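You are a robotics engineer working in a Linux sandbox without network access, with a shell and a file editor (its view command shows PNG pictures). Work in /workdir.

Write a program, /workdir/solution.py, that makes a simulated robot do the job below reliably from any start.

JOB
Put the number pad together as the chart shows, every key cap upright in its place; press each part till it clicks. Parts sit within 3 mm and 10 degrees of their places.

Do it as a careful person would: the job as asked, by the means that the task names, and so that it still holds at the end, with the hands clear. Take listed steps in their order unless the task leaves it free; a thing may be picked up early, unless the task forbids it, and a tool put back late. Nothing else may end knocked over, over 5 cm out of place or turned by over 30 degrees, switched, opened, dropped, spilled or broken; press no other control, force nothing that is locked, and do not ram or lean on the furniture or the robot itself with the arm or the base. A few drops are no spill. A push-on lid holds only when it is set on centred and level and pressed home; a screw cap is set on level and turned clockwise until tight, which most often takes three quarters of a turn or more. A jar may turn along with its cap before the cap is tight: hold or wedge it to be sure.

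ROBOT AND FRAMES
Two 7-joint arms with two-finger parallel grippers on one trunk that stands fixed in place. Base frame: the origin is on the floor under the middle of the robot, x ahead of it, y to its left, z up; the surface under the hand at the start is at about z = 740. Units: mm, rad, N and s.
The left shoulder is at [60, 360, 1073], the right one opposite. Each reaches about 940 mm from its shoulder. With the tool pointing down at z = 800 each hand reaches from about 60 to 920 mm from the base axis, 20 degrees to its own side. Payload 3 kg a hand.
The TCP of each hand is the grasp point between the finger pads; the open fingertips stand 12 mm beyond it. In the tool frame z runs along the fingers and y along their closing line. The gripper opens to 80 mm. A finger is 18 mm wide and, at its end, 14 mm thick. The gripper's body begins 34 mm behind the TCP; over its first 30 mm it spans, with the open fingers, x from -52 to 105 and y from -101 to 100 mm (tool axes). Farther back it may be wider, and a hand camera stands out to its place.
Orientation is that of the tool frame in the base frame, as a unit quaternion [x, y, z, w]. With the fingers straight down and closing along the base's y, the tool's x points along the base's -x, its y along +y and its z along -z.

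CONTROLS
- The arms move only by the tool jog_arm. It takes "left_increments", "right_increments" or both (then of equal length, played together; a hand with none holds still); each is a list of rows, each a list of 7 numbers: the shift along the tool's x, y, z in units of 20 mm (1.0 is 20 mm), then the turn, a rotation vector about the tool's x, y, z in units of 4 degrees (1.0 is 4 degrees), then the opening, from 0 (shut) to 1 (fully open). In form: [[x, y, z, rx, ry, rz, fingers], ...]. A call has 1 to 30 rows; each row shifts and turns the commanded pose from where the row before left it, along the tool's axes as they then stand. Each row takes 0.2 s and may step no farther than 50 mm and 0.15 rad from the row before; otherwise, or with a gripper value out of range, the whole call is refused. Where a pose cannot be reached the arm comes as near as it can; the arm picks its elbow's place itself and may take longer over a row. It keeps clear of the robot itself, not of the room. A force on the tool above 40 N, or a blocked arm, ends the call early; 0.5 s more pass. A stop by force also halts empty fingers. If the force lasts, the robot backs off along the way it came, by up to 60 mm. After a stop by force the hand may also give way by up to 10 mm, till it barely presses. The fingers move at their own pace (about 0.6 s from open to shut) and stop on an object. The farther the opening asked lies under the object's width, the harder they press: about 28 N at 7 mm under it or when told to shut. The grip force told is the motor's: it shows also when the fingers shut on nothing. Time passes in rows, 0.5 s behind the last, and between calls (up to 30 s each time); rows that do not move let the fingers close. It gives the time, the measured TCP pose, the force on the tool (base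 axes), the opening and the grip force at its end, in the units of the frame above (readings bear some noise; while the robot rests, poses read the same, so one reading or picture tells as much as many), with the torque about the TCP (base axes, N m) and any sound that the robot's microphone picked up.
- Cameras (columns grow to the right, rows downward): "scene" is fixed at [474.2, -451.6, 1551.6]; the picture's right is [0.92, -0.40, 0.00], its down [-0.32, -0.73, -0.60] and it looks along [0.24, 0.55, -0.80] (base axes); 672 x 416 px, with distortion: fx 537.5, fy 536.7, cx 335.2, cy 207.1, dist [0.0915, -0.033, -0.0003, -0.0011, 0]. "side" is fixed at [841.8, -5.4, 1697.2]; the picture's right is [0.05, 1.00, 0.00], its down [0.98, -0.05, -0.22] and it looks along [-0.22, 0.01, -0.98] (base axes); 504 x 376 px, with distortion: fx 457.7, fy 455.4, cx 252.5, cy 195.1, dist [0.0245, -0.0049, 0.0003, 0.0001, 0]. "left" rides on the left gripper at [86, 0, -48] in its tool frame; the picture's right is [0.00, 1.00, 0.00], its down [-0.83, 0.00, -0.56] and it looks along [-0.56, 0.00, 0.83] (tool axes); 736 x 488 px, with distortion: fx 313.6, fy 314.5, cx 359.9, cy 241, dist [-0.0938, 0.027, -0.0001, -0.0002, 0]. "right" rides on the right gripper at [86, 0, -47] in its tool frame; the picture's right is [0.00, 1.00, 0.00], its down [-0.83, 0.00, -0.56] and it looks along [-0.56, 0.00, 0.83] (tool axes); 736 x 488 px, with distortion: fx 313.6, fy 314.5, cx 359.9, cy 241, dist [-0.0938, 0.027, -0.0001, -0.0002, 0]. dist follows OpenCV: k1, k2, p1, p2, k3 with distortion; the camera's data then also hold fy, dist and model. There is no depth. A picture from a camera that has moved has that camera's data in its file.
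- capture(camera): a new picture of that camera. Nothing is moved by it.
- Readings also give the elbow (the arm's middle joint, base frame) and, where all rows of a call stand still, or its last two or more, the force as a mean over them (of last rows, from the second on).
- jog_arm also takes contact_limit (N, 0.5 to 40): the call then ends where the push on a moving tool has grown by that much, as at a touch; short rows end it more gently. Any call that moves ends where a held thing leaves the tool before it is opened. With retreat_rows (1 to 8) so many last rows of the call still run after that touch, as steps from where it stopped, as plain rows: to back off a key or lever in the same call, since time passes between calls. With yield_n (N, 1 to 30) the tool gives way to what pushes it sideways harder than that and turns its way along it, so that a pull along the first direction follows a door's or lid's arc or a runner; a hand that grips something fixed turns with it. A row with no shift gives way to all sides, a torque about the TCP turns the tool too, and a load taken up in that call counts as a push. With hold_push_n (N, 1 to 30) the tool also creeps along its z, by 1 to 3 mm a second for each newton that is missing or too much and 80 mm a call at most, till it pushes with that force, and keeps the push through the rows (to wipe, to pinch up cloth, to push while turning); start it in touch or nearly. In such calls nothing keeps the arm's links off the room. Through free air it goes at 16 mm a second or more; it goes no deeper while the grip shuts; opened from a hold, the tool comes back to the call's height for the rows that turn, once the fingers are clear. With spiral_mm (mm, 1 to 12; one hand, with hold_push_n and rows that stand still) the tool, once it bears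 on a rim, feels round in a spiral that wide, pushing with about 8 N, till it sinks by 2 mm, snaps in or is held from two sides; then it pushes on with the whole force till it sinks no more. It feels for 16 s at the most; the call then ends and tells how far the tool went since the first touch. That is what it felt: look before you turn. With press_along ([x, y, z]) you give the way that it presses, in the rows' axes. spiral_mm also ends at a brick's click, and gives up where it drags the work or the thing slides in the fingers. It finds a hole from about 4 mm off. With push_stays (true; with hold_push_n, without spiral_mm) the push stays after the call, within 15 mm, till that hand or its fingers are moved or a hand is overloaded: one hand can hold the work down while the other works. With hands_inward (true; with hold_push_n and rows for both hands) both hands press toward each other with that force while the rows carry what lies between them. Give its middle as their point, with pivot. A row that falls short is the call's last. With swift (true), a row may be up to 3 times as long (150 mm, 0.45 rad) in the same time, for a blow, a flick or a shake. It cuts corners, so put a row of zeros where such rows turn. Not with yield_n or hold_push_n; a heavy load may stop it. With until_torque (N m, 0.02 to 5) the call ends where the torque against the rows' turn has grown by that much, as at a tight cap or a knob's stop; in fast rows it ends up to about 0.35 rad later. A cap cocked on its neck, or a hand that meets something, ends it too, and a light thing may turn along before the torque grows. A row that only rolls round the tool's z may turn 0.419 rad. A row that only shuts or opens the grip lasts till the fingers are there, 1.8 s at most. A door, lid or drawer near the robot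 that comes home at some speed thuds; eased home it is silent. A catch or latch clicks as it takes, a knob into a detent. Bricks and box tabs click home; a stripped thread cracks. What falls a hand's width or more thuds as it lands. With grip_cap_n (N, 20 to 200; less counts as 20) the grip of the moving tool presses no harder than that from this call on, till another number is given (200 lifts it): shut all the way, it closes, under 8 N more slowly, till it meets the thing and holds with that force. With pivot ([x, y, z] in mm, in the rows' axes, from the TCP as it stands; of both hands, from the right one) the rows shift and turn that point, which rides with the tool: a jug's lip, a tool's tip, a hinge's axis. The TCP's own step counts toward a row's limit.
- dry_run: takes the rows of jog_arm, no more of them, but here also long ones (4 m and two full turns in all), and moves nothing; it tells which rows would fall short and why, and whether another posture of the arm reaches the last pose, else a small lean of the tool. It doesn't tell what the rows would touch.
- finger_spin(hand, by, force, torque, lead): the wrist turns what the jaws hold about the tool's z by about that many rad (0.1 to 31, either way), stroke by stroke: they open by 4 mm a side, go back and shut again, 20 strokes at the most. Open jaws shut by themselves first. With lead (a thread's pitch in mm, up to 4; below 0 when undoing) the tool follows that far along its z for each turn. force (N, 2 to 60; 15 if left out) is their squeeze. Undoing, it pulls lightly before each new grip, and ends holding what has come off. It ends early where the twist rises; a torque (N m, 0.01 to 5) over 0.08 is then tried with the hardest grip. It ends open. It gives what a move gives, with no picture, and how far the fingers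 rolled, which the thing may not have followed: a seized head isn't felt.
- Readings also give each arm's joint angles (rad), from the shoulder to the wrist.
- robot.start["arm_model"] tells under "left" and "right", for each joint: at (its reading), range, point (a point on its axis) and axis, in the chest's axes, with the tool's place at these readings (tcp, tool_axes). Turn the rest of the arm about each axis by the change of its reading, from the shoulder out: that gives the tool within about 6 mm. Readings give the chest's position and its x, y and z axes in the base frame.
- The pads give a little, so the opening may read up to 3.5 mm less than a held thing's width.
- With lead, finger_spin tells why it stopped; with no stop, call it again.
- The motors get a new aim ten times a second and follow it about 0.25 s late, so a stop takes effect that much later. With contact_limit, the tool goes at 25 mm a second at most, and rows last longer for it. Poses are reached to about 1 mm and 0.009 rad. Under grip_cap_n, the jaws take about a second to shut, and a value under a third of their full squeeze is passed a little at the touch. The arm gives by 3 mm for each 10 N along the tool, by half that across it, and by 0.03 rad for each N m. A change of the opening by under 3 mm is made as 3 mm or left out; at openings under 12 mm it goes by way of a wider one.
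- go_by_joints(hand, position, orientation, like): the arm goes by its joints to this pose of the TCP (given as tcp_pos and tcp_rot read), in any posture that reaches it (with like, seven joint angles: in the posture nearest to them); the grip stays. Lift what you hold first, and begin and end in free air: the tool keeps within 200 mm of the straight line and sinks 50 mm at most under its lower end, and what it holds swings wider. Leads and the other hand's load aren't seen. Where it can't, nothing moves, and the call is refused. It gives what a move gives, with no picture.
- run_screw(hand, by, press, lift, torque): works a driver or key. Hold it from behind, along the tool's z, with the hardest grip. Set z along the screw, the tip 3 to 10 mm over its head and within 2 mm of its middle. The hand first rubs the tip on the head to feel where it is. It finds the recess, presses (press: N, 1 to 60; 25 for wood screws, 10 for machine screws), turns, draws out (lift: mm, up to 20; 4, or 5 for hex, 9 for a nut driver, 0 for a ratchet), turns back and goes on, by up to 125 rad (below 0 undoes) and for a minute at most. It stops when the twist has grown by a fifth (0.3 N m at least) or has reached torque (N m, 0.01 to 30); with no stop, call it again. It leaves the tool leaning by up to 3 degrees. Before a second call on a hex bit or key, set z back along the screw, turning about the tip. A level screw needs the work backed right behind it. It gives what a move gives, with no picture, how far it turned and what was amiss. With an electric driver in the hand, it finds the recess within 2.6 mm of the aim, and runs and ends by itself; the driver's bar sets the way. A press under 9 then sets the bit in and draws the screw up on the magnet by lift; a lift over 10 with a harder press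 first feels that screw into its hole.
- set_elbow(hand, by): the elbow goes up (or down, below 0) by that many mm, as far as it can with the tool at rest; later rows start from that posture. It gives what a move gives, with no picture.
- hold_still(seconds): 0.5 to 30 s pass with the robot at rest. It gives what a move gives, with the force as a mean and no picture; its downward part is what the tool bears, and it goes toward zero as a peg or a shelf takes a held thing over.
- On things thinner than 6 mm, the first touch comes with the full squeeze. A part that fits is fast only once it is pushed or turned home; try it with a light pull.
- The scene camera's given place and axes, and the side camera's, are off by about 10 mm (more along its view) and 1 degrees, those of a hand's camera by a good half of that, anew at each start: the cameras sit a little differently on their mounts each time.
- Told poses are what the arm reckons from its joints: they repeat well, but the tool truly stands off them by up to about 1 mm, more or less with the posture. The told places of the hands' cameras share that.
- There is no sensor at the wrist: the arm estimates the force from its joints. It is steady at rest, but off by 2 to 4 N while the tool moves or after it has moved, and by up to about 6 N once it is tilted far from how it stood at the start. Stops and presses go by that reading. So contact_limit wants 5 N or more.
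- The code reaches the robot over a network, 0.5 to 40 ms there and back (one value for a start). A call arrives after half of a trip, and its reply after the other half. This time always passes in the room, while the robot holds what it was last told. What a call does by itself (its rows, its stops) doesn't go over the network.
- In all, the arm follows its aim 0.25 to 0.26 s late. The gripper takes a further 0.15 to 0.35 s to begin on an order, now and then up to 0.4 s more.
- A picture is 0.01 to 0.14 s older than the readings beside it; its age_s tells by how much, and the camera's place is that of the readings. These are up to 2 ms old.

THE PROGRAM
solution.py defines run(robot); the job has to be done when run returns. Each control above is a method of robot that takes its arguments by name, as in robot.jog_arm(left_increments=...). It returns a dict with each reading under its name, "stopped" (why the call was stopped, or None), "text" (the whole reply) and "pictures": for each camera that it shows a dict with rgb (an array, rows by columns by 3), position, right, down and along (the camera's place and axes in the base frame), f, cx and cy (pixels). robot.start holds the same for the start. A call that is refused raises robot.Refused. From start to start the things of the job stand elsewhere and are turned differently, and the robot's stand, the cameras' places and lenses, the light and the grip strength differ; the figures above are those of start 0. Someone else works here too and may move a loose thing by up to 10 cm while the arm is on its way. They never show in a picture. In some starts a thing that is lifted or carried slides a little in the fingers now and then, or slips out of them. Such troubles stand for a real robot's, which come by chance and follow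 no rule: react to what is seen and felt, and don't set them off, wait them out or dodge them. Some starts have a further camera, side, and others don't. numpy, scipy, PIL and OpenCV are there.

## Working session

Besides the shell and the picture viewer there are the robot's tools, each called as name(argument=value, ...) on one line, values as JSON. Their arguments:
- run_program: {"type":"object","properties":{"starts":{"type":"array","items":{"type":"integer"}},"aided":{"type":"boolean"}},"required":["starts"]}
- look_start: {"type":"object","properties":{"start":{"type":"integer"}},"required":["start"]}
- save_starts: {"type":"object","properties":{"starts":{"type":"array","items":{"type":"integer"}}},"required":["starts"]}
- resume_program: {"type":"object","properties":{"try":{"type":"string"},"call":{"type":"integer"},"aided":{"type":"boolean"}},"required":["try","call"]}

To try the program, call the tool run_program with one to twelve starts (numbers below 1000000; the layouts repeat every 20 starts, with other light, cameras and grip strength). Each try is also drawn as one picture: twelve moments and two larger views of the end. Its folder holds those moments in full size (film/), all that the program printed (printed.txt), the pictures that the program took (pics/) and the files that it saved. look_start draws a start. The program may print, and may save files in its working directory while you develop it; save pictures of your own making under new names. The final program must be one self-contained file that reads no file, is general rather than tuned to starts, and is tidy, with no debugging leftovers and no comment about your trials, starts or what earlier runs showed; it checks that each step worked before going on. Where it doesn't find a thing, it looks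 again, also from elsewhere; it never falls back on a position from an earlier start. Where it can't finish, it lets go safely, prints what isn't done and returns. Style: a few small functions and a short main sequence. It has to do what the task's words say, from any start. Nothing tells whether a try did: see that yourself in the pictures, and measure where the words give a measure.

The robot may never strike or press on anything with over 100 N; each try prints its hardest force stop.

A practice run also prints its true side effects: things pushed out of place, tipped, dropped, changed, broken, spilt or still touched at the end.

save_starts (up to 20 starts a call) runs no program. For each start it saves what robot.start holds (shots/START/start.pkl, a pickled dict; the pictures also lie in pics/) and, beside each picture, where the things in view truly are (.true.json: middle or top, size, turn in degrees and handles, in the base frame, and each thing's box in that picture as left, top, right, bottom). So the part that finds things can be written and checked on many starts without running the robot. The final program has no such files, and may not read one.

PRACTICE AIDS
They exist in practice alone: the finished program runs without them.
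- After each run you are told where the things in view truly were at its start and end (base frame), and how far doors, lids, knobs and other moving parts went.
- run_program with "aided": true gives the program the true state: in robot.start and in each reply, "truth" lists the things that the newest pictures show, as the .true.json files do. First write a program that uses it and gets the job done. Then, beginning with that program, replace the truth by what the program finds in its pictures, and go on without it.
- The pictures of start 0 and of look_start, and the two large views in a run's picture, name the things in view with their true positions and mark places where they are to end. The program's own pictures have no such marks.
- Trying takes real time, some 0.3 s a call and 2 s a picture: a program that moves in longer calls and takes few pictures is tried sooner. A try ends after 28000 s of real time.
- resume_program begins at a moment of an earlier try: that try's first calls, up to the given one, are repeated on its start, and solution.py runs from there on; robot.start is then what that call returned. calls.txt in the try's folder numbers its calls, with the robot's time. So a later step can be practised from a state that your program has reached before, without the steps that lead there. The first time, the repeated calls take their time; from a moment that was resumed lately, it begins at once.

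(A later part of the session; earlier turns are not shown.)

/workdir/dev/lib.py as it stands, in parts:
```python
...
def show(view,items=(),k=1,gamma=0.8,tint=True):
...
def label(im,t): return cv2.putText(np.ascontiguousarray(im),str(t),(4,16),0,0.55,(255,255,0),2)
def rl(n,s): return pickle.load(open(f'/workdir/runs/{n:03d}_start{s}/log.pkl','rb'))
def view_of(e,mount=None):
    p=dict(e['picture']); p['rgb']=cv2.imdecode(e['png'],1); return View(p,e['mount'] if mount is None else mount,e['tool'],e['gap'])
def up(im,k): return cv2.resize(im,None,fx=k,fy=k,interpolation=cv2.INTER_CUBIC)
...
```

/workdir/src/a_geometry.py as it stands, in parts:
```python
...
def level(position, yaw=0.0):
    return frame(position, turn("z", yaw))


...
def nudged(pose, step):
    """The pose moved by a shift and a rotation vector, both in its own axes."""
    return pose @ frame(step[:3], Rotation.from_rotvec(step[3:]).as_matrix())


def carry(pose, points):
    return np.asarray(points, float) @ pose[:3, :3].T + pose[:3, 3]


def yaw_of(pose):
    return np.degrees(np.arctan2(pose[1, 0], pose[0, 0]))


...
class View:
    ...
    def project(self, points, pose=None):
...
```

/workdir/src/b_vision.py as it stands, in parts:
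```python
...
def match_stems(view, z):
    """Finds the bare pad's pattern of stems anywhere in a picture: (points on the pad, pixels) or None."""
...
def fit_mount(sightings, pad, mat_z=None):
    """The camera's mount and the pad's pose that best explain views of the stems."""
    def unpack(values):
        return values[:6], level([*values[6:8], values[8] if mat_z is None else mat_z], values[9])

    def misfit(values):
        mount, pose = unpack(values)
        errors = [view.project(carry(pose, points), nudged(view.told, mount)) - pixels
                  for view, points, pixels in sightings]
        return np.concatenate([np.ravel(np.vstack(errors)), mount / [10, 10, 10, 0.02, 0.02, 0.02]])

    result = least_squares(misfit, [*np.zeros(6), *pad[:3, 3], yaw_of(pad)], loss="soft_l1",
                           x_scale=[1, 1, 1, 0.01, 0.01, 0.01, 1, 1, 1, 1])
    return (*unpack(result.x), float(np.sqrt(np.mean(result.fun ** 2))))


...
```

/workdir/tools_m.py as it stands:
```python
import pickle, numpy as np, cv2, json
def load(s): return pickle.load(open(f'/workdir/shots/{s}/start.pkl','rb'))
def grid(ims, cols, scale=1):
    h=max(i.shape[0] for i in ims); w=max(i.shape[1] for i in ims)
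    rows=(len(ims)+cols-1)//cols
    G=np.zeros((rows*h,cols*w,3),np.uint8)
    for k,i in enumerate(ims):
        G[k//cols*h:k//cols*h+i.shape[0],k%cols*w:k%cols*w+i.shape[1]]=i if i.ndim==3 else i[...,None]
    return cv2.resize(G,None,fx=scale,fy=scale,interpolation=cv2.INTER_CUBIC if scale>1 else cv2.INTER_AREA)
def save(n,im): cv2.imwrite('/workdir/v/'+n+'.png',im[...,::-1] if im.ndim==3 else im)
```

```bash
cd /workdir; grep -v '^   [.#]' runs/015_start1/printed.txt | grep -v '^   stem' | cut -c1-170
```

```text
free fit right [-4.9  -1.59 -3.56] [ 0.38 -0.03 -0.24] [729.78   5.39 753.01] 0.44150034238208924
felt fit right [-4.39 -1.85 -1.36] [ 0.9  -0.25  0.1 ] [729.69   5.46 750.4 ] -0.5909171328674099 0.6913120306886368
free fit left [ 1.04 -1.09 -7.58] [0.14 0.83 0.32] [729.72   5.17 747.92] 0.45269139394348945
felt fit left [ 1.21 -0.75 -9.12] [-0.19  0.76  0.48] [729.8   5.2 750. ] 0.2476588725649139 0.6043060850399847
chart [[   0.87    0.05   -0.49]
 [ 985.45 -124.87  852.38]]
plan cell left price 9.9 hand [-1.79  0.   17.16] [-89.19  10.     0.     0.  ] [-90.  10.  -0.  -0.] body 6.5
seen [849.39 135.08 750.    -0.1    0.  ] 0.66 
grip [-0.07 -0.91  0.    0.73  0.  ] 0.38 gap 12.9
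TROUBLE cell it does not stand square in the fingers
plan cell cover right price 43.7 hand [-1.31 -3.67 17.56] [93.22 -5.98 -9.99 -0.52] [90.   -5.98 -9.99 -0.52] body 13.4
seen [ 849.01 -134.85  750.4     3.44    0.  ] 0.82 
grip [ 0.23  1.25  0.   -0.88  0.  ] 0.67 gap 26.6
hover [-0.04  0.05  0.   -0.28  0.  ] 0.73 gap 26.6
pad shift [-0.7   3.18]
down [ 0.32  0.64 11.77 -0.34  0.28]
landed [ 1.07 -0.2   0.   -0.12  0.  ] 0.47 clicks 0
press 9 [ 0.6  -0.24  2.1 ] 0
press 18 [ 0.4  -0.44  1.8 ] 0
press 30 [ 1.3  -0.04  0.6 ] 0
spiral [0.1  1.36 1.3 ] 0 time_s: 138.7
left_tcp_pos: [501.0, 338.1, 982.7]
left_tcp_rot: [0.0, 1.0, 0.0, 0.001]
left_force: [1.0, 0.5, 1.1]
left_mean force: [1.18, 1.49, -0.53]
left_wrist_torque: [-0.2, 0.07, 0.13]
left_finger_gap: 17.9
left_finger_force: 0.1
left_joint angles: [0.026, -0.19, 0.024, 2.536, 0.005, 0.794, 0.045]
left_elbow: [81.0, 357.1, 1399.1]
right_tcp_pos: [807.8, 16.4, 787.0]
right_tcp_rot: [0.707, -0.
TROUBLE cell cover it did not click
plan - left price 7.2 hand [-0.6  0.  13.6] [ 5.52 -0.   -4.   -0.  ] [ 0.  0. -4.  0.] body 30.2
seen [786.1  226.15 750.     5.12   0.  ] 1.0 0.021995810614238425
grip [ 1.17 -0.37  0.   -2.25  0.  ] 0.81 gap 16.5
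hover [-0.02  0.15  0.    1.47  0.  ] 0.76 gap 16.5
pad shift [ 0.62 -0.07]
down [-0.08 -0.09 -0.4  -0.21  0.26]
landed [ 0.26 -0.27  0.    2.4   0.  ] 0.85 clicks 0
press 9 [ 0.41 -0.23 -1.65] 1
OK - 144.5 173.6
plan Num left price 2.9 hand [ 0.  0. 13.] [-2.17  0.    0.    0.  ] [0. 0. 0. 0.] body 14.0
seen [671.29 168.37 750.    -2.36   0.  ] 1.0 0.06622616481267699
grip [-0.76 -0.37  0.   -1.56  0.  ] 0.87 gap 16.8
hover [ 0.13  0.11  0.   -1.08  0.  ] 0.72 gap 16.8
pad shift [0.6  0.26]
down [ 0.43 -0.4   0.8  -0.43  0.23]
landed [ 0.58 -0.43  0.   -0.16  0.  ] 0.81 clicks 0
press 9 [ 0.94  0.04 -0.45] 0
press 18 [ 0.84  0.24 -2.05] 1
OK Num 144.5 206.1
plan * left price 5.1 hand [ 0.    1.79 13.31] [-68.18   0.    -2.     0.  ] [-90.  -0.  -2.  -0.] body 37.3
seen [673.9  222.43 750.    21.69   0.  ] 1.0 0.04520133224887266
grip [-0.49 -0.25  0.   -1.8   0.  ] 0.66 gap 16.2
hover [ 0.14  0.09  0.   -0.11  0.  ] 0.59 gap 16.2
pad shift [0.9  0.12]
down [-0.24 -0.51 -0.1   0.14  0.11]
landed [ 0.45 -1.17  0.    2.44  0.  ] 0.66 clicks 0
press 9 [ 0.57 -0.88 -1.45] 1
OK * 144.5 238.2
plan / right price 9.8 hand [-0.  -0.6 13.6] [111.2   0.   -4.   -0. ] [90.  0. -4.  0.] body 31.8
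seen [ 789.58 -157.07  750.4    21.52    0.  ] 1.0 0.03393475686320714
grip [-0.14  0.99  0.    1.43  0.  ] 0.69 gap 16.2
hover [-0.03  0.07  0.   -0.28  0.  ] 0.6 gap 16.2
pad shift [0.75 1.54]
down [ 0.03 -0.09 -0.48 -0.01  0.51]
landed [ 0.74  1.05  0.   -2.75  0.  ] 0.72 clicks 0
press 9 [ 0.75  0.83 -0.45] 0
press 18 [ 0.95  0.53 -1.95] 1
OK / 275.6 242.9
plan 9 left price 3.3 hand [-1.5  0.  13. ] [-10.62   0.     0.     0.  ] [0. 0. 0. 0.] body 14.0
seen [673.16 110.28 750.   -10.71   0.  ] 0.96 0.011117952873046124
grip [ 0.41 -0.57  0.   -3.32  0.  ] 0.93 gap 16.8
hover [ 0.01 -0.11 -0.   -0.62  0.  ] 0.68 gap 16.8
pad shift [0.49 0.91]
down [ 0.18 -0.52  0.59  0.21  0.25]
landed [ 1.47 -0.62  0.    4.39  0.  ] 0.74 clicks 0
press 9 [ 0.45 -0.02 -1.35] 1
OK 9 280.2 308.5
plan 7 left price 3.6 hand [-1.5  0.  13. ] [ 0.84  0.    0.   -0.  ] [0. 0. 0. 0.] body 14.0
seen [728.21 112.99 750.     1.14   0.  ] 0.95 0.029257934671710895
grip [-0.1  -0.34  0.   -1.87  0.  ] 0.86 gap 16.5
hover [-0.09 -0.01  0.    0.85  0.  ] 0.66 gap 16.5
pad shift [1.34 0.3 ]
down [-0.45  0.27  0.2  -0.06  0.11]
landed [-0.14  0.38  0.    2.83  0.  ] 0.78 clicks 0
press 9 [ 0.73 -0.54 -1.65] 1
OK 7 280.2 339.3
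plan 4 left price 3.9 hand [-1.5  0.  13. ] [8.47 0.   0.   0.  ] [0. 0. 0. 0.] body 37.0
seen [729.22 227.09 750.     8.96   0.  ] 0.96 0.04184435320589353
grip [-0.14 -0.19  0.   -0.43  0.  ] 0.73 gap 16.8
hover [-1.01 -0.73  0.   -4.06  0.  ] 0.46 gap 16.5
pad shift [0.64 0.44]
down [-0.47 -0.61  1.4   0.36  0.27]
landed [-0.39  0.02  0.    1.16  0.  ] 0.77 clicks 0
press 9 [ 0.5  -0.9  -1.45] 1
OK 4 280.2 369.3
plan 0 left price 5.3 hand [ 0.  0. 13.] [-19.36   0.     0.     0.  ] [-180.    0.    0.   -0.] body 14.0
seen [789.54 111.09 750.   160.62   0.  ] 1.0 0.0734537379159813
grip [-1.38 -0.33  0.   -0.03  0.  ] 0.66 gap 35.8
hover [-0.26  0.32  0.    1.6   0.  ] 0.54 gap 35.8
pad shift [ 0.34 -0.28]
down [-0.35 -0.29  1.01 -0.05  0.38]
landed [ 1.04 -0.11  0.    2.19  0.  ] 0.68 clicks 0
press 9 [-0.28 -0.56 -0.05] 0
press 18 [-0.28 -0.36 -1.45] 1
OK 0 280.2 404.9
plan . right price 3.1 hand [-0.  -1.5 13. ] [74.39  0.    0.    0.  ] [90.  0.  0.  0.] body 37.0
seen [ 671.97 -155.38  750.4   -16.1     0.  ] 0.96 0.03106196175963907
grip [ 0.05 -0.15  0.    1.6   0.  ] 0.68 gap 16.5
hover [ 0.23 -0.03 -0.   -2.7   0.  ] 0.64 gap 16.5
pad shift [1.38 0.67]
down [ 0.28 -0.07  0.39 -0.08  0.3 ]
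landed [ 0.1   0.21  0.   -2.47  0.  ] 0.9 clicks 0
press 9 [ 1.26 -0.13 -1.65] 1
OK . 442.7 412.1
plan 1 right price 5.2 hand [ 1.5  0.  13. ] [14.47  0.    0.    0.  ] [-0.  0.  0.  0.] body 37.0
seen [ 673.38 -215.99  750.4    14.91    0.  ] 0.96 0.035763713672623834
TROUBLE 1 the fingers did not close on it
plan 3 right price 3.1 hand [ 1.5  0.  13. ] [16.01  0.    0.    0.  ] [-0.  0.  0.  0.] body 14.0
seen [ 730.71 -157.41  750.4    15.35    0.  ] 1.0 0.013804405369402278
grip [0.76 0.24 0.   2.63 0.  ] 0.87 gap 16.5
hover [0.13 0.04 0.   0.27 0.  ] 0.67 gap 16.5
pad shift [1.86 0.72]
down [ 0.01 -0.39  0.6  -0.1   0.16]
landed [-0.23 -0.64  0.   -1.21  0.  ] 0.68 clicks 0
press 9 [ 0.15 -0.02 -1.55] 1
OK 3 485.2 412.1
plan Ent right price 3.8 hand [-0.  -1.5 13. ] [95.41  0.    0.    0.  ] [90.  0.  0.  0.] body 14.0
seen [ 674.19 -100.31  750.4     5.74    0.  ] 1.0 0.08402870566207203
grip [ 0.17 -0.49  0.   -1.25  0.  ] 0.84 gap 35.8
hover [ 0.42  0.06  0.   -0.87  0.  ] 0.81 gap 35.8
pad shift [1.82 0.93]
down [ 0.17 -0.56 -0.29 -0.01  0.33]
landed [ 0.38 -0.58  0.    1.35  0.  ] 0.96 clicks 0
press 9 [ 0.86  0.77 -0.45] 0
press 18 [ 0.86  0.67 -1.55] 1
OK Ent 519.7 412.1
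plan 5 left price 6.7 hand [ 0.  0. 13.] [-111.32    0.      0.     -0.  ] [-90.   0.   0.  -0.] body 33.0
seen [730.17 168.51 750.   -21.28   0.  ] 1.0 0.025666058871178076
grip [-0.08 -0.    0.   -1.45  0.  ] 0.57 gap 16.5
hover [-0.09  0.07  0.   -0.03  0.  ] 0.63 gap 16.5
pad shift [0.76 0.6 ]
down [ 0.15 -0.2   0.5  -0.08  0.16]
landed [ 0.62 -0.29  0.    1.42  0.  ] 0.62 clicks 0
press 9 [ 0.21 -0.61 -1.55] 1
OK 5 524.6 555.5
plan + left price 10.6 hand [-9.5  0.  13. ] [21.4  0.   0.  -0. ] [0. 0. 0. 0.] body 14.0
seen [787.81 165.38 750.    21.37   0.  ] 1.0 0.017071480926702264
grip [ 0.6   0.44  0.   -0.13  0.  ] 0.82 gap 16.5
hover [ 0.21 -0.26  0.    0.25  0.  ] 0.58 gap 16.5
pad shift [0.56 0.05]
down [-0.    0.28  0.82 -0.03  0.12]
landed [ 0.5  -0.05  0.    0.02  0.  ] 0.54 clicks 0
press 9 [ 0.65 -0.98 -1.15] 1
OK + 524.6 587.9
plan 8 right price 103.2 hand [ 0.  0. 13.] [95.09  0.    0.   -0.  ] [-0.  0.  0.  0.] body 14.0
seen [ 733.96 -100.5   750.4    94.77    0.  ] 1.0 0.04095191010736851
grip [ 1.63 -0.1   0.    1.17  0.  ] 0.66 gap 16.8
hover [ 1.37 -0.27 -0.   -1.48  0.  ] 0.6 gap 16.8
pad shift [1.41 0.  ]
down [ 0.2   0.38  7.7  -0.3   0.12]
landed [ 0.38  0.45  0.   -1.51  0.  ] 0.8 clicks 0
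press 9 [ 0.47 -0.08 -1.65] 1
OK 8 626.2 593.2
plan 6 right price 102.7 hand [ 0.  0. 13.] [79.58  0.    0.    0.  ] [-0.  0.  0.  0.] body 33.0
seen [ 729.34 -215.92  750.4    79.56    0.  ] 0.97 0.02288988380876972
grip [0.23 0.22 0.   2.2  0.  ] 0.9 gap 16.5
hover [0.59 0.1  0.   0.97 0.  ] 0.66 gap 16.5
pad shift [0.96 0.12]
down [0.49 0.78 6.9  0.04 0.11]
landed [-0.11  0.65  0.    1.35  0.  ] 0.66 clicks 0
press 9 [ 0.8   0.31 -0.45] 0
press 18 [ 0.7   0.21 -1.65] 1
OK 6 661.5 593.2
plan 2 right price 102.4 hand [ 0.  0. 13.] [71.63  0.    0.   -0.  ] [90.  0.  0.  0.] body 37.0
seen [ 790.95 -214.78  750.4   -18.56    0.  ] 1.0 0.012237964860982067
grip [-0.24  0.22  0.    2.21  0.  ] 0.92 gap 16.8
hover [-0.01  0.03 -0.    0.72  0.  ] 0.68 gap 16.8
pad shift [0.52 2.14]
down [ 0.01 -0.01  8.1   0.13  0.33]
landed [ 0.6  -1.6   0.   -1.33  0.  ] 0.7 clicks 0
press 9 [ 1.04  0.5  -0.45] 0
press 18 [ 0.64  0.7  -1.95] 0
press 30 [ 0.74  0.4  -1.95] 1
OK 2 697.2 593.2
```

View /workdir/runs/015_start1/film.png

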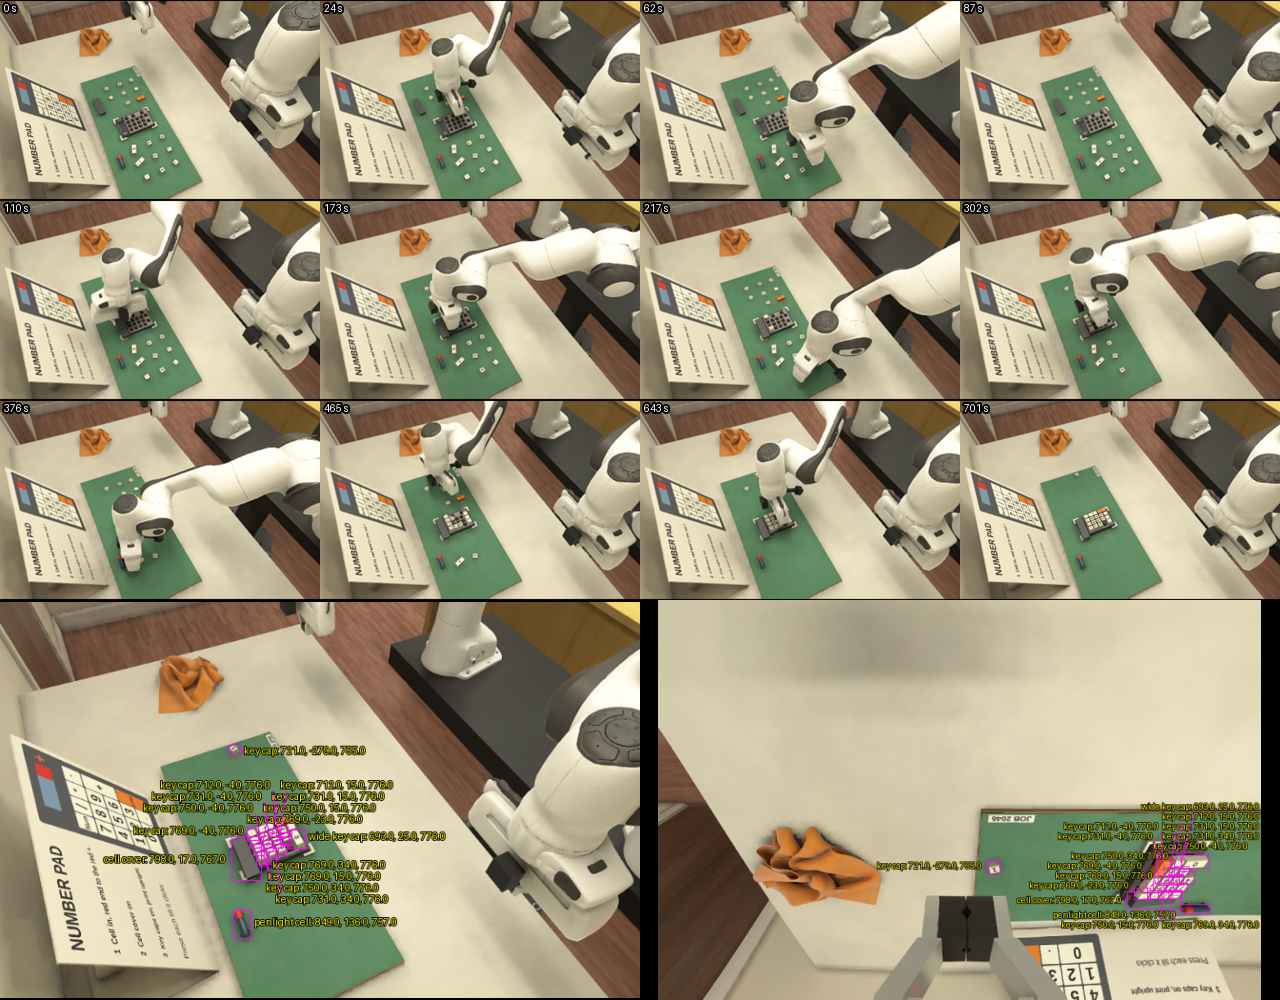

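```bash
cd /workdir; grep -v '^   [.#]' runs/015_start2/printed.txt | grep -E '^(free|felt|plan cell|grip|hover|pad shift|down|landed|press|OK|TROUBLE|spiral)' | tr -s ' ' | awk '/^OK|^TROUBLE|^free|^felt|^plan/{print line " " $0; line=""; next}{line=line " | " $0}' | sed 's/pad shift/ps/; s/ clicks 0//' | cut -c1-260; grep -n -A16 'plan cell cover' runs/015_start1/printed.txt | cut -c1-170 | tail -8;  grep -B8 -A9 '^pad shift' runs/015_start1/printed.txt | head -22 | cut -c1-170
cat > dev/t11.py <<'E'
from lib import *
ims=[]
for s in (1,2):
    L=rl(15,s); idx=[i for i,e in enumerate(L) if e['tag'] not in('cal','survey','chart')][:8]
    for i in idx[:6 if s==1 else 8]:
        e=L[i]; v=view_of(e)
        ims.append(label(up(show(v,gamma=0.7,tint=False)[90:420,130:590],1),f"s{s} {i} {e['tag']}"))
save('a',grid(ims,4))
E
cd dev; python t11.py
```

```text
 free fit right [-0.78 -0.62 1.04] [-0.27 -0.08 0.8 ] [729.44 4.97 750.61] 0.3402098459753576
 felt fit right [-0.89 -0.7 1.56] [-0.14 -0. 0.65] [729.4 4.99 749.9 ] -0.05815625967979748 0.3697234159908276
 free fit left [-2. 1.27 -8.31] [-0.15 1. -0.55] [729.93 4.28 751.17] 0.2766581476545559
 felt fit left [-2.02 1.26 -8.19] [-0.11 1.01 -0.56] [729.92 4.27 751. ] 0.4405180423494034 0.2782445648567386
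 plan cell left price 7.5 hand [-1.55 0. 16.76] [-89.67 9. 0. 0. ] [-90. 9. -0. -0.] body 22.8
 | grip [-0.09 -1.07 0. 0.95 0. ] 0.59 gap 13.0 | hover [-0.05 0.42 0. -0.32 0. ] 0.49 gap 13.0 | ps [ 0.12 -0.31] | down [ 0.01 0.35 10.3 -0.12 0.1 ] | landed [ 0.2 -2.92 0. 0.11 0. ] 0.41 | press 9 [0.86 0.03 4.65] 0 | press 18 [ 3.96 0.63 -6.95] 1 OK cell 3
 plan cell cover right price 61.6 hand [-1.98 0. 17.78] [93.95 -9. 0. -0. ] [90. -9. 0. 0.] body 7.1
 | grip [-0.48 -0.26 0. -0.11 0. ] 0.85 gap 26.6 | hover [ 0.05 0.11 -0. 0.12 0. ] 0.74 gap 26.6 | ps [-0.38 -0.06] | down [ 0.6 -0.11 11.35 -0.09 0.33] | landed [-0.62 -0.11 0. 0.1 0. ] 0.9 | press 9 [-0.14 0.27 0.2 ] 0 | press 18 [-0.04 -0.03 -1.2 ] 1 OK cel
 | grip [-0.2 0.18 0. 1.42 0. ] 0.81 gap 16.4 | hover [-0.08 -0.01 0. -0.64 0. ] 0.7 gap 16.4 | ps [-0.95 -0.38] | down [-0.33 -0.2 -0.2 0.19 0.04] | landed [ 0.05 -0.3 0. -0.62 0. ] 0.82 | press 9 [ 0.61 -1.03 -1.45] 1 OK - 144.1 174.7
 | grip [-0.34 0.23 0. 1.85 0. ] 0.87 gap 16.6 | hover [ 0.04 -0.09 0. -0.45 0. ] 0.63 gap 16.6 | ps [-0.14 -0.56] | down [-0.23 0.36 0.3 0.38 0. ] | landed [-0.51 0.09 0. -1.35 0. ] 0.81 | press 9 [-0.51 -0.62 -1.75] 1 OK Num 144.1 206.1
 | grip [0.34 1.13 0. 1.35 0. ] 0.66 gap 16.4 | hover [-0.12 0.05 0. -0.75 0. ] 0.61 gap 16.4 | ps [-0.04 -0.33] | down [0.5 0.57 0.2 0.11 0.15] | landed [ 0.05 -0.32 0. -0.11 0. ] 0.61 | press 9 [ 2.42 0.14 -0.75] 0 | press 18 [ 2.22 0.14 -1.95] 1 OK * 144.1 
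 | grip [ 0.08 -0.27 0. 0.34 0. ] 0.67 gap 16.2 | hover [ 0.03 -0.14 0. -1.39 0. ] 0.73 gap 16.2 | ps [-0.28 -0.95] | down [ 0.52 -0.46 -0.3 0.39 0.07] | landed [-0.44 -1.01 0. 0.35 0. ] 0.58 | press 9 [ 1.93 -0.09 -0.65] 0 | press 18 [ 1.63 -0.19 -1.85] 1 OK 
 | grip [0.5 0.51 0. 4.52 0. ] 0.74 gap 16.7 | hover [ 0.01 -0.62 0. -3.06 0. ] 0.62 gap 16.7 | ps [-0.77 -0.83] | down [ 0.32 -0.07 1.2 -0.16 0.36] | landed [-0.76 -0.24 0. -4.33 0. ] 0.82 | press 9 [ 0.37 -1.2 -1.05] 0 | press 18 [ 0.37 -1.2 -2.15] 1 OK 9 28
 | grip [0.09 0.27 0. 1.92 0. ] 0.74 gap 16.6 | hover [1.05 0.04 0. 0.11 0. ] 0.54 gap 16.6 | ps [-0.49 -0.89] | down [-0.17 -0.39 0.09 0.33 0.35] | landed [-0.65 -0.49 0. -1.36 0. ] 0.84 | press 9 [ 0.43 -0.12 -1.65] 1 OK 7 285.3 345.7
 | grip [-0.33 0.18 0. 2.16 0. ] 0.71 gap 16.6 | hover [-0.06 -0.12 0. -2.42 0. ] 0.53 gap 16.6 | ps [-0.22 -0.75] | down [-0.28 -0.12 0.31 -0.11 0.38] | landed [-0.66 -0.19 0. -1.91 0. ] 0.8 | press 9 [ 0.36 -0.58 -0.65] 0 | press 18 [ 0.16 -0.48 -2.15] 1 OK 
 | grip [-0.3 0.32 0. 0.32 0. ] 0.99 gap 35.5 | hover [ 0.27 -0.03 0. -0.09 0. ] 0.58 gap 35.5 | ps [-0.54 -0.55] | down [ 0.02 0.14 -0.2 0.22 0.13] | landed [-0.38 -0.37 0. 0.43 0. ] 1.0 | press 9 [-0.48 -0.19 -1.45] 1 OK 0 285.3 408.9
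 | grip [-0.46 -0.69 0. -0.46 0. ] 0.75 gap 16.7 | hover [ 0.29 -0. -0. -0.11 0. ] 0.69 gap 16.7 | ps [-0.2 -1.37] | down [-0.03 -0.55 0.6 0.25 0.08] | landed [ 0.13 -0.67 0. 1.37 0. ] 0.83 | press 9 [ 0.35 0.86 -0.65] 0 | press 18 [ 0.25 0.56 -1.75] 1 OK . 44
 | grip [0.6 0.54 0. 2.66 0. ] 0.83 gap 16.7 | hover [ 0.12 -0.13 0. -4.66 0. ] 0.65 gap 16.7 | ps [ 0.06 -0.89] | down [-0.05 0.09 0.89 -0.26 0.53] | landed [-0.92 -0.18 0. -1.5 0. ] 0.62 | press 9 [ 0.46 0.51 -1.65] 1 OK 1 477.7 413.2
 | grip [-0.23 0.65 0. 0.79 0. ] 0.92 gap 16.7 | hover [ 0.09 -0.48 0. -0.33 0. ] 0.66 gap 16.7 | ps [ 0.46 -1.03] | down [-0.51 0.78 0.79 0.16 0.29] | landed [-1.52 0.35 0. 0.35 0. ] 0.65 | press 9 [ 0.38 0.75 -1.75] 1 OK 3 508.3 413.2
 | grip [ 0.09 -0.2 0. -0.1 0. ] 0.9 gap 35.5 | hover [-0.23 0.04 0. -0.11 0. ] 0.71 gap 35.5 | ps [ 0.02 -1.26] | down [ 0.23 -0.02 -0.4 -0.05 0.34] | landed [-0.21 -0.16 0. -0.26 0. ] 0.96 | press 9 [-0.04 -0.16 -1.05] 1 OK Ent 538.4 413.2
 | grip [ 0.08 -0.28 0. -0.92 0. ] 0.5 gap 16.6 | hover [-0.1 0.07 0. 1.31 0. ] 0.52 gap 16.6 | ps [ 0.11 -0.56] | down [-0.43 0.18 0.6 0.1 0.3 ] | landed [-0.29 0.36 0. 1.35 0. ] 0.54 | press 9 [ 0.35 -0.47 -1.55] 1 OK 5 543.4 572.7
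 | grip [-0.5 -0.05 0. -0.31 0. ] 0.77 gap 16.6 | hover [ 1.35 -0.23 0. 0.59 0. ] 0.63 gap 16.6 | ps [-0.44 -1.22] | down [0.07 0.11 0.86 0.17 0.38] | landed [-0.27 0.61 0. 0.34 0. ] 0.72 | press 9 [ 1.01 -1.29 -1.35] 1 OK + 543.4 603.9
 | grip [-0.4 0.69 0. 0.87 0. ] 0.89 gap 16.6 | hover [ 1.19 -0.44 0. -0.52 0. ] 0.51 gap 16.6 | ps [ 0.72 -0.93] | down [-0. -0.2 7.9 0.01 0.29] | landed [-0.51 -0.15 0. -3.4 0. ] 0.79 | press 9 [ 0.67 -0.19 -1.55] 1 OK 8 638.7 609.1
 | grip [-0.15 0.68 0. 2.27 0. ] 0.93 gap 16.6 | hover [ 0.19 -0.39 0. -1.21 0. ] 0.66 gap 16.6 | ps [ 0.65 -0.9 ] | down [-0.28 -0.45 7.2 0.27 0.38] | landed [-0.5 -0.2 0. 3.38 0. ] 0.71 | press 9 [-0.05 0.27 -1.45] 1 OK 6 671.9 609.1
 | grip [-0.63 -0.05 0. 1.7 0. ] 0.86 gap 16.4 | hover [ 0.04 -0. -0. -1.5 0. ] 0.7 gap 16.4 | ps [ 0.46 -0.87] | down [ 0.3 -0.21 7.2 -0.51 0.28] | landed [ 0.09 -0.87 0. -0.43 0. ] 0.66 | press 9 [-0.09 0.51 -0.45] 0 | press 18 [-0.69 0.41 -1.95] 1 OK 2 703.
88-   . r [847.8, -138.5, 767.5] [ 93.  -6. -10.] err  F [0.6, 0.3, 0.1] gap 26.6 17.4 t 97.7 
89-   # picture 26 grip
90-grip [ 0.23  1.25  0.   -0.88  0.  ] 0.67 gap 26.6
91-   . r [847.7, -138.9, 811.8] [ 93.  -6. -10.] err [-0.2 -0.3 -0.7] F [0.0, 2.0, -0.8] gap 26.6 16.8 t 98.6 
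92-   . r [794.3, 1.5, 833.6] [ 90.  -6. -10.] err [-0.5  1.6  0.1] F [-0.1, -0.4, -2.3] gap 26.6 17.7 t 100.3 
93-   # picture 27 hover
94-hover [-0.04  0.05  0.   -0.28  0.  ] 0.73 gap 26.6
95-pad shift [-0.7   3.18]
   . r [847.5, -139.4, 767.6] [ 93.  -6. -10.] err [-0.4 -0.8 -0.4] F [0.6, -0.7, 0.9] gap 34.7 0.1 t 95.2 
   . r [847.8, -138.5, 767.5] [ 93.  -6. -10.] err  F [0.6, 0.3, 0.1] gap 26.6 17.4 t 97.7 
   # picture 26 grip
grip [ 0.23  1.25  0.   -0.88  0.  ] 0.67 gap 26.6
   . r [847.7, -138.9, 811.8] [ 93.  -6. -10.] err [-0.2 -0.3 -0.7] F [0.0, 2.0, -0.8] gap 26.6 16.8 t 98.6 
   . r [794.3, 1.5, 833.6] [ 90.  -6. -10.] err [-0.5  1.6  0.1] F [-0.1, -0.4, -2.3] gap 26.6 17.7 t 100.3 
   # picture 27 hover
hover [-0.04  0.05  0.   -0.28  0.  ] 0.73 gap 26.6
pad shift [-0.7   3.18]
   . r [794.8, 1.8, 803.7] [ 90.  -6. -10.] err [ 0.7 -1.3  0.5] F [0.3, 0.2, -1.1] gap 26.6 17.1 t 101.7 
   . r [794.1, 3.4, 795.5] [90. -6. -9.] err [-0.   0.3 -0.8] F [0.5, -1.1, -1.1] gap 26.6 18.1 t 102.5 
   . r [794.3, 2.9, 793.6] [90. -6. -9.] err [ 0.2 -0.2  0.4] F [0.9, -0.7, 0.7] gap 26.6 17.5 t 103.6 
   . r [794.2, 3.5, 792.2] [ 90.  -6. -10.] err [ 0.1  0.4 -0.3] F [0.1, -1.0, -0.9] gap 26.6 17.5 t 104.5 
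   . r [793.8, 2.5, 792.4] [90. -6. -9.] err [-0.3 -0.6  0.5] F [1.3, -0.5, -0.7] gap 26.6 17.4 t 105.4 
   . r [794.1, 3.0, 791.1] [ 90.  -6. -10.] err [-0.  -0.1 -0. ] F [0.0, 0.3, -1.6] gap 26.6 17.4 t 106.3 
   . r [794.4, 3.7, 789.0] [ 90.  -6. -10.] err [ 0.3  0.6 15.8] F [1.7, 0.5, -1.0] gap 26.6 17.8 t 108.0 stopped in row 6 (right hand): the force on the tool changed by 
down [ 0.32  0.64 11.77 -0.34  0.28]
   . r [794.3, 3.9, 789.9] [ 90.  -6. -10.] err  F [1.6, 0.8, -1.5] gap 32.5 0.0 t 109.5 
--
   # picture 30 grip
grip [ 1.17 -0.37  0.   -2.25  0.  ] 0.81 gap 16.5
   . l [785.4, 226.9, 808.0] [ 5.  0. -4.] err [-0.1  0.8 -0.7] F [1.0, -1.0, -0.5] gap 16.5 17.9 t 155.2 
```

View /workdir/v/a.png

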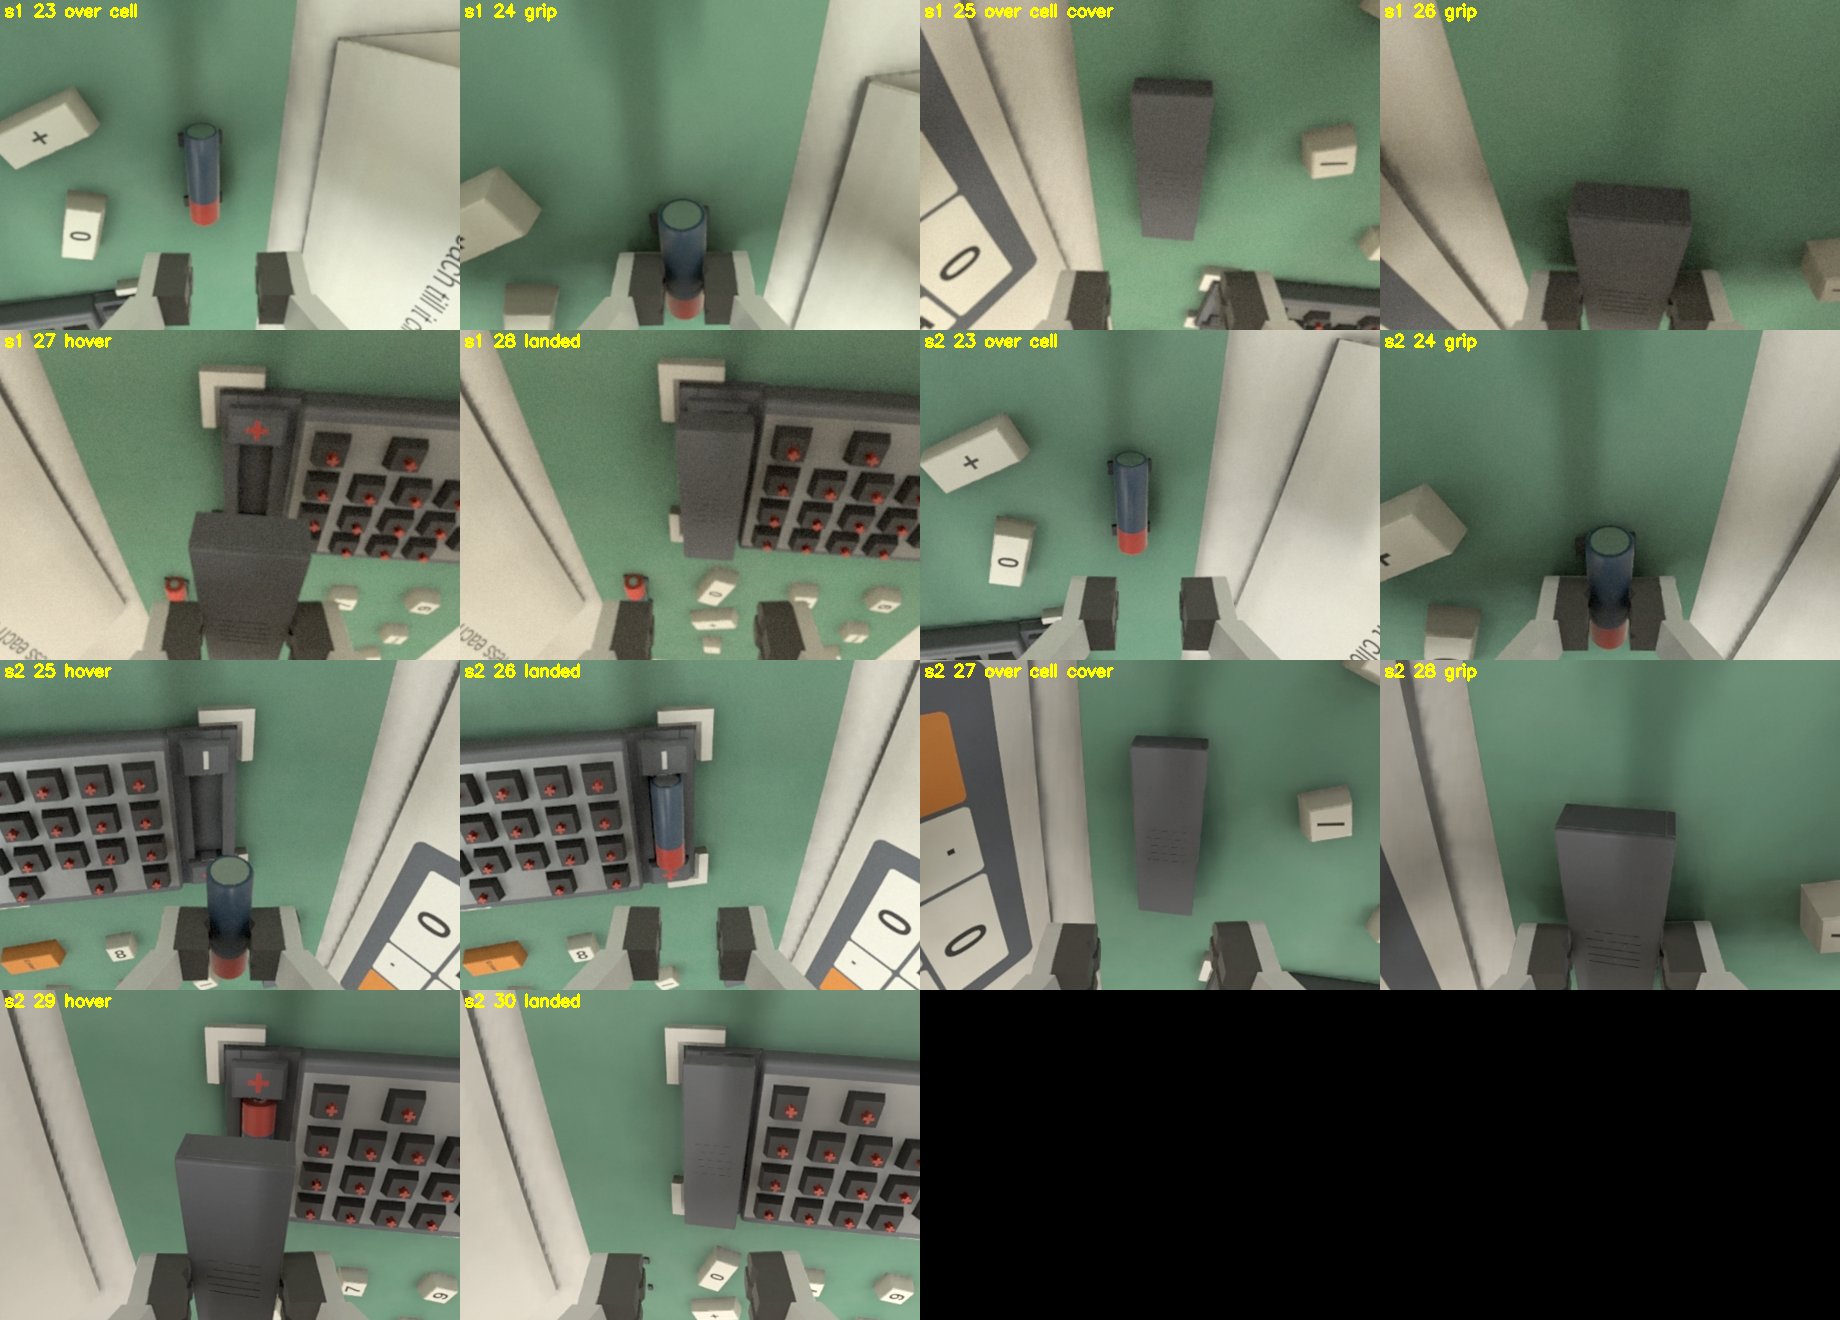

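```bash
cd /workdir; cat > dev/t12.py <<'E'
from lib import *
for run,s in ((14,1),(15,1),(14,2),(15,2)):
    L=rl(run,s)
    for side in ('right','left'):
        S=[]
        for e in L:
            if e['tag']=='cal' and e['side']==side and len(S)<7:
                v=view_of(e); m=match_stems(v,773)
                if m: S.append((v,*m))
        mount,pad,rms=fit_mount(S,level((730,5,750)))
        print(run,s,side,mount[:3],np.degrees(mount[3:]),pad[:3,3],round(yaw_of(pad),2),round(rms,2))
        out=[]
        for v,pts,px in S:
            r=v.project(carry(pad,pts),nudged(v.told,mount))-px
            out.append(f"n{len(px)} m{r.mean(0)} s{r.std():.2f}/{(r-r.mean(0)).std():.2f}")
        print('     ',' '.join(out))
e=L[0]; print(e['picture'], e['tool'])
E
cd dev; python t12.py
```

```text
14 1 right [-4.78 -2.77 -0.59] [ 0.73 -0.04 -0.63] [730.07   5.3  749.47] 0.13 0.41
      n17 m[-0.24 -0.31] s0.15/0.15 n17 m[0.42 0.4 ] s0.18/0.18 n17 m[ 0.06 -0.08] s0.16/0.14 n17 m[-0.12 -0.43] s0.32/0.28 n17 m[-0.5   0.17] s0.36/0.14 n17 m[-0.2  -0.29] s0.11/0.10 n17 m[0.63 0.61] s0.26/0.26
14 1 left [ 2.61 -2.93 -9.28] [-0.86  0.17  0.85] [729.78   5.19 749.87] -0.35 0.45
      n17 m[0.29 0.29] s0.11/0.11 n17 m[-0.17  0.24] s0.28/0.19 n17 m[ 0.08 -0.1 ] s0.18/0.16 n17 m[-0.08 -0.81] s0.41/0.19 n17 m[-0.06  0.05] s0.16/0.15 n17 m[ 0.44 -0.54] s0.52/0.17 n17 m[-0.52  0.84] s0.71/0.22
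15 1 right [-4.9  -1.59 -3.56] [ 0.38 -0.03 -0.24] [729.78   5.39 753.01] -0.19 0.44
      n17 m[0.02 0.52] s0.40/0.32 n17 m[-0.1   0.49] s0.40/0.27 n17 m[-0.26 -1.07] s0.42/0.11 n17 m[-0.04  0.2 ] s0.30/0.28 n17 m[0.2  0.26] s0.16/0.15 n17 m[-0.08 -0.27] s0.16/0.13 n17 m[ 0.26 -0.25] s0.31/0.18
15 1 left [ 1.04 -1.09 -7.58] [0.14 0.83 0.32] [729.72   5.17 747.92] 0.42 0.45
      n17 m[-0.55 -0.36] s0.21/0.18 n17 m[-0.3   0.59] s0.48/0.18 n17 m[0.15 0.08] s0.15/0.15 n17 m[ 0.59 -0.53] s0.67/0.36 n17 m[ 0.03 -0.02] s0.14/0.14 n17 m[-0.12 -0.37] s0.19/0.14 n17 m[0.2  0.68] s0.38/0.30
14 2 right [-2.77 -0.41  0.66] [-0.25  0.71  0.05] [729.46   4.64 750.84] 0.82 0.22
      n17 m[-0.11  0.07] s0.16/0.13 n17 m[0.13 0.13] s0.13/0.13 n17 m[-0.22 -0.24] s0.11/0.11 n17 m[0.28 0.15] s0.16/0.15 n17 m[-0.25  0.04] s0.21/0.15 n17 m[0.03 0.01] s0.12/0.12 n17 m[ 0.14 -0.17] s0.23/0.17
14 2 left [-0.74  1.97 -7.76] [ 0.1   0.56 -0.45] [730.39   4.24 750.59] 0.13 0.32
      n17 m[-0.44 -0.08] s0.22/0.13 n17 m[-0.34  0.22] s0.32/0.16 n17 m[ 0.08 -0.08] s0.14/0.12 n17 m[ 0.7  -0.23] s0.48/0.13 n17 m[0.28 0.13] s0.14/0.12 n17 m[ 0.06 -0.21] s0.18/0.12 n17 m[-0.26  0.26] s0.30/0.15
15 2 right [-0.78 -0.62  1.04] [-0.27 -0.08  0.8 ] [729.44   4.97 750.61] -0.23 0.34
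      n17 m[ 0.28 -0.01] s0.24/0.18 n17 m[-0.02  0.01] s0.18/0.18 n17 m[-0.36  0.31] s0.37/0.15 n17 m[0.2  0.21] s0.13/0.13 n17 m[ 0.42 -0.45] s0.47/0.17 n17 m[0.04 0.15] s0.19/0.18 n17 m[-0.61 -0.23] s0.26/0.18
15 2 left [-2.    1.27 -8.31] [-0.15  1.   -0.55] [729.93   4.28 751.17] 0.44 0.28
      n17 m[-0.25  0.22] s0.25/0.10 n17 m[-0.14  0.05] s0.17/0.14 n17 m[ 0.12 -0.41] s0.30/0.15 n17 m[0.37 0.23] s0.19/0.18 n17 m[0.12 0.21] s0.13/0.12 n17 m[-0.24 -0.05] s0.17/0.14 n17 m[ 0.04 -0.28] s0.23/0.17
{'position': array([659.2,  12.3, 944.9]), 'right': array([-0.,  1., -0.]), 'down': array([0.83, 0.  , 0.56]), 'along': array([ 0.56, -0.  , -0.83]), 'f': 313.6, 'cx': 359.9, 'cy': 241.0, 'fy': 314.5, 'dist': array([-0.09,  0.03, -0.  , -0.  ,  0.  ]), 'model': 'radial', 'age_s': 0.055} [[ -1.   -0.   -0.  746.2]
 [  0.    1.   -0.   11.7]
 [  0.   -0.   -1.  897.8]
 [  0.    0.    0.    1. ]]
```

```bash
cd /workdir; python - <<'E'
p='src/b_vision.py'; s=open(p).read()
s=s.replace('''    """The camera's mount and the pad's pose that best explain views of the stems."""''','''    """The camera's mount and the pad's pose that best explain views of the stems.

    A told pose is a little off for a whole view, so the pattern's shape counts more than its place."""''')
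s=s.replace('''        return np.concatenate([np.ravel(np.vstack(errors)), mount / [10, 10, 10, 0.02, 0.02, 0.02]])''','''        errors = np.vstack([error - 0.9 * error.mean(axis=0) for error in errors])
        return np.concatenate([errors.ravel() / 0.3, mount / [10, 10, 10, 0.02, 0.02, 0.02]])''')
s=s.replace("float(np.sqrt(np.mean(result.fun ** 2))))","0.3 * float(np.sqrt(np.mean(result.fun ** 2))))")
open(p,'w').write(s)
E
cd dev; python t12.py | head -16; python - <<'E'
from lib import *
np.set_printoptions(precision=6)
e=rl(15,1)[3]; print(e['picture'], e['tool'])
E
```

```text
14 1 right [-5.41 -3.33 -1.01] [ 0.37  0.17 -0.68] [730.19   5.23 750.13] 0.28 0.15
      n17 m[-0.31 -0.59] s0.18/0.12 n17 m[0.59 0.6 ] s0.14/0.14 n17 m[ 0.25 -0.05] s0.19/0.11 n17 m[-0.15 -0.14] s0.18/0.18 n17 m[-0.5   0.13] s0.35/0.14 n17 m[-0.15 -0.46] s0.18/0.09 n17 m[0.51 0.68] s0.23/0.21
14 1 left [ 1.88 -2.23 -9.04] [-0.52  0.47  0.65] [729.8    5.34 749.46] -0.02 0.15
      n17 m[0.29 0.74] s0.24/0.09 n17 m[0.13 0.32] s0.19/0.17 n17 m[0.11 0.3 ] s0.19/0.16 n17 m[-0.05 -0.74] s0.37/0.15 n17 m[ 0.11 -0.01] s0.13/0.11 n17 m[ 0.44 -0.79] s0.62/0.12 n17 m[-0.72  0.67] s0.72/0.20
15 1 right [-5.4  -1.9  -2.87] [ 0.5   0.18 -0.68] [729.96   5.24 752.07] 0.3 0.19
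      n17 m[0.21 1.36] s0.62/0.24 n17 m[-0.05  1.1 ] s0.61/0.20 n17 m[-0.1 -0.4] s0.21/0.15 n17 m[-0.16  0.06] s0.24/0.21 n17 m[0.06 0.63] s0.33/0.16 n17 m[-0.09 -0.12] s0.13/0.13 n17 m[ 0.16 -0.59] s0.42/0.20
15 1 left [ 1.04 -1.8  -8.47] [-0.39  0.85  0.22] [729.87   5.13 749.27] 0.53 0.15
      n17 m[-0.64 -0.87] s0.19/0.16 n17 m[-0.39  0.79] s0.61/0.14 n17 m[-0.09 -0.06] s0.10/0.10 n17 m[0.5  0.04] s0.27/0.15 n17 m[ 0.17 -0.01] s0.16/0.13 n17 m[ 0.17 -0.47] s0.33/0.09 n17 m[0.44 1.11] s0.38/0.17
14 2 right [-1.9  -0.73  0.92] [-0.26  0.34  0.35] [729.45   4.64 750.51] 0.38 0.13
      n17 m[0.04 0.2 ] s0.15/0.13 n17 m[-0.03  0.33] s0.22/0.13 n17 m[-0.22 -0.06] s0.14/0.12 n17 m[0.44 0.08] s0.23/0.14 n17 m[-0.27  0.25] s0.29/0.14 n17 m[-0.05  0.2 ] s0.17/0.12 n17 m[ 0.3  -0.21] s0.30/0.16
14 2 left [-0.99  1.25 -7.39] [-0.05  0.65 -0.42] [730.47   4.28 750.22] 0.15 0.13
      n17 m[-0.49 -0.01] s0.27/0.11 n17 m[-0.27  0.54] s0.43/0.14 n17 m[0.01 0.15] s0.13/0.11 n17 m[ 0.68 -0.39] s0.55/0.13 n17 m[0.41 0.31] s0.13/0.12 n17 m[ 0.19 -0.13] s0.20/0.11 n17 m[-0.2   0.01] s0.17/0.13
15 2 right [-1.52 -0.6   0.99] [-0.28  0.19  0.49] [729.58   4.81 750.71] 0.18 0.16
      n17 m[0.24 0.16] s0.18/0.17 n17 m[0.14 0.34] s0.20/0.17 n17 m[-0.13  0.72] s0.44/0.14 n17 m[0.12 0.48] s0.22/0.14 n17 m[ 0.36 -0.44] s0.44/0.17 n17 m[ 0.18 -0.11] s0.21/0.15 n17 m[-0.64 -0.33] s0.23/0.18
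15 2 left [-1.34  1.6  -8.09] [ 0.03  0.81 -0.55] [730.04   4.38 750.86] 0.34 0.13
      n17 m[-0.08  0.62] s0.36/0.10 n17 m[-0.22  0.28] s0.28/0.13 n17 m[-0.01 -0.07] s0.11/0.11 n17 m[0.47 0.31] s0.15/0.12 n17 m[0.2 0.3] s0.11/0.10 n17 m[-0.26 -0.19] s0.13/0.12 n17 m[ 0.16 -0.43] s0.36/0.20
{'position': array([593.9,  11.8, 877.8]), 'right': array([-0.0017,  1.    ,  0.0023]), 'down': array([ 0.4687, -0.0012,  0.8833]), 'along': array([ 0.8833,  0.0026, -0.4687]), 'f': 313.6, 'cx': 359.9, 'cy': 241.0, 'fy': 314.5, 'dist': array([-0.0938,  0.027 , -0.0001, -0.0002,  0.    ]), 'model': 'radial', 'age_s': 0.132} [[ -0.883945   0.         0.467591 692.9     ]
 [  0.         1.         0.        11.1     ]
 [ -0.467591   0.        -0.883945 876.5     ]
 [  0.         0.         0.         1.      ]]
```

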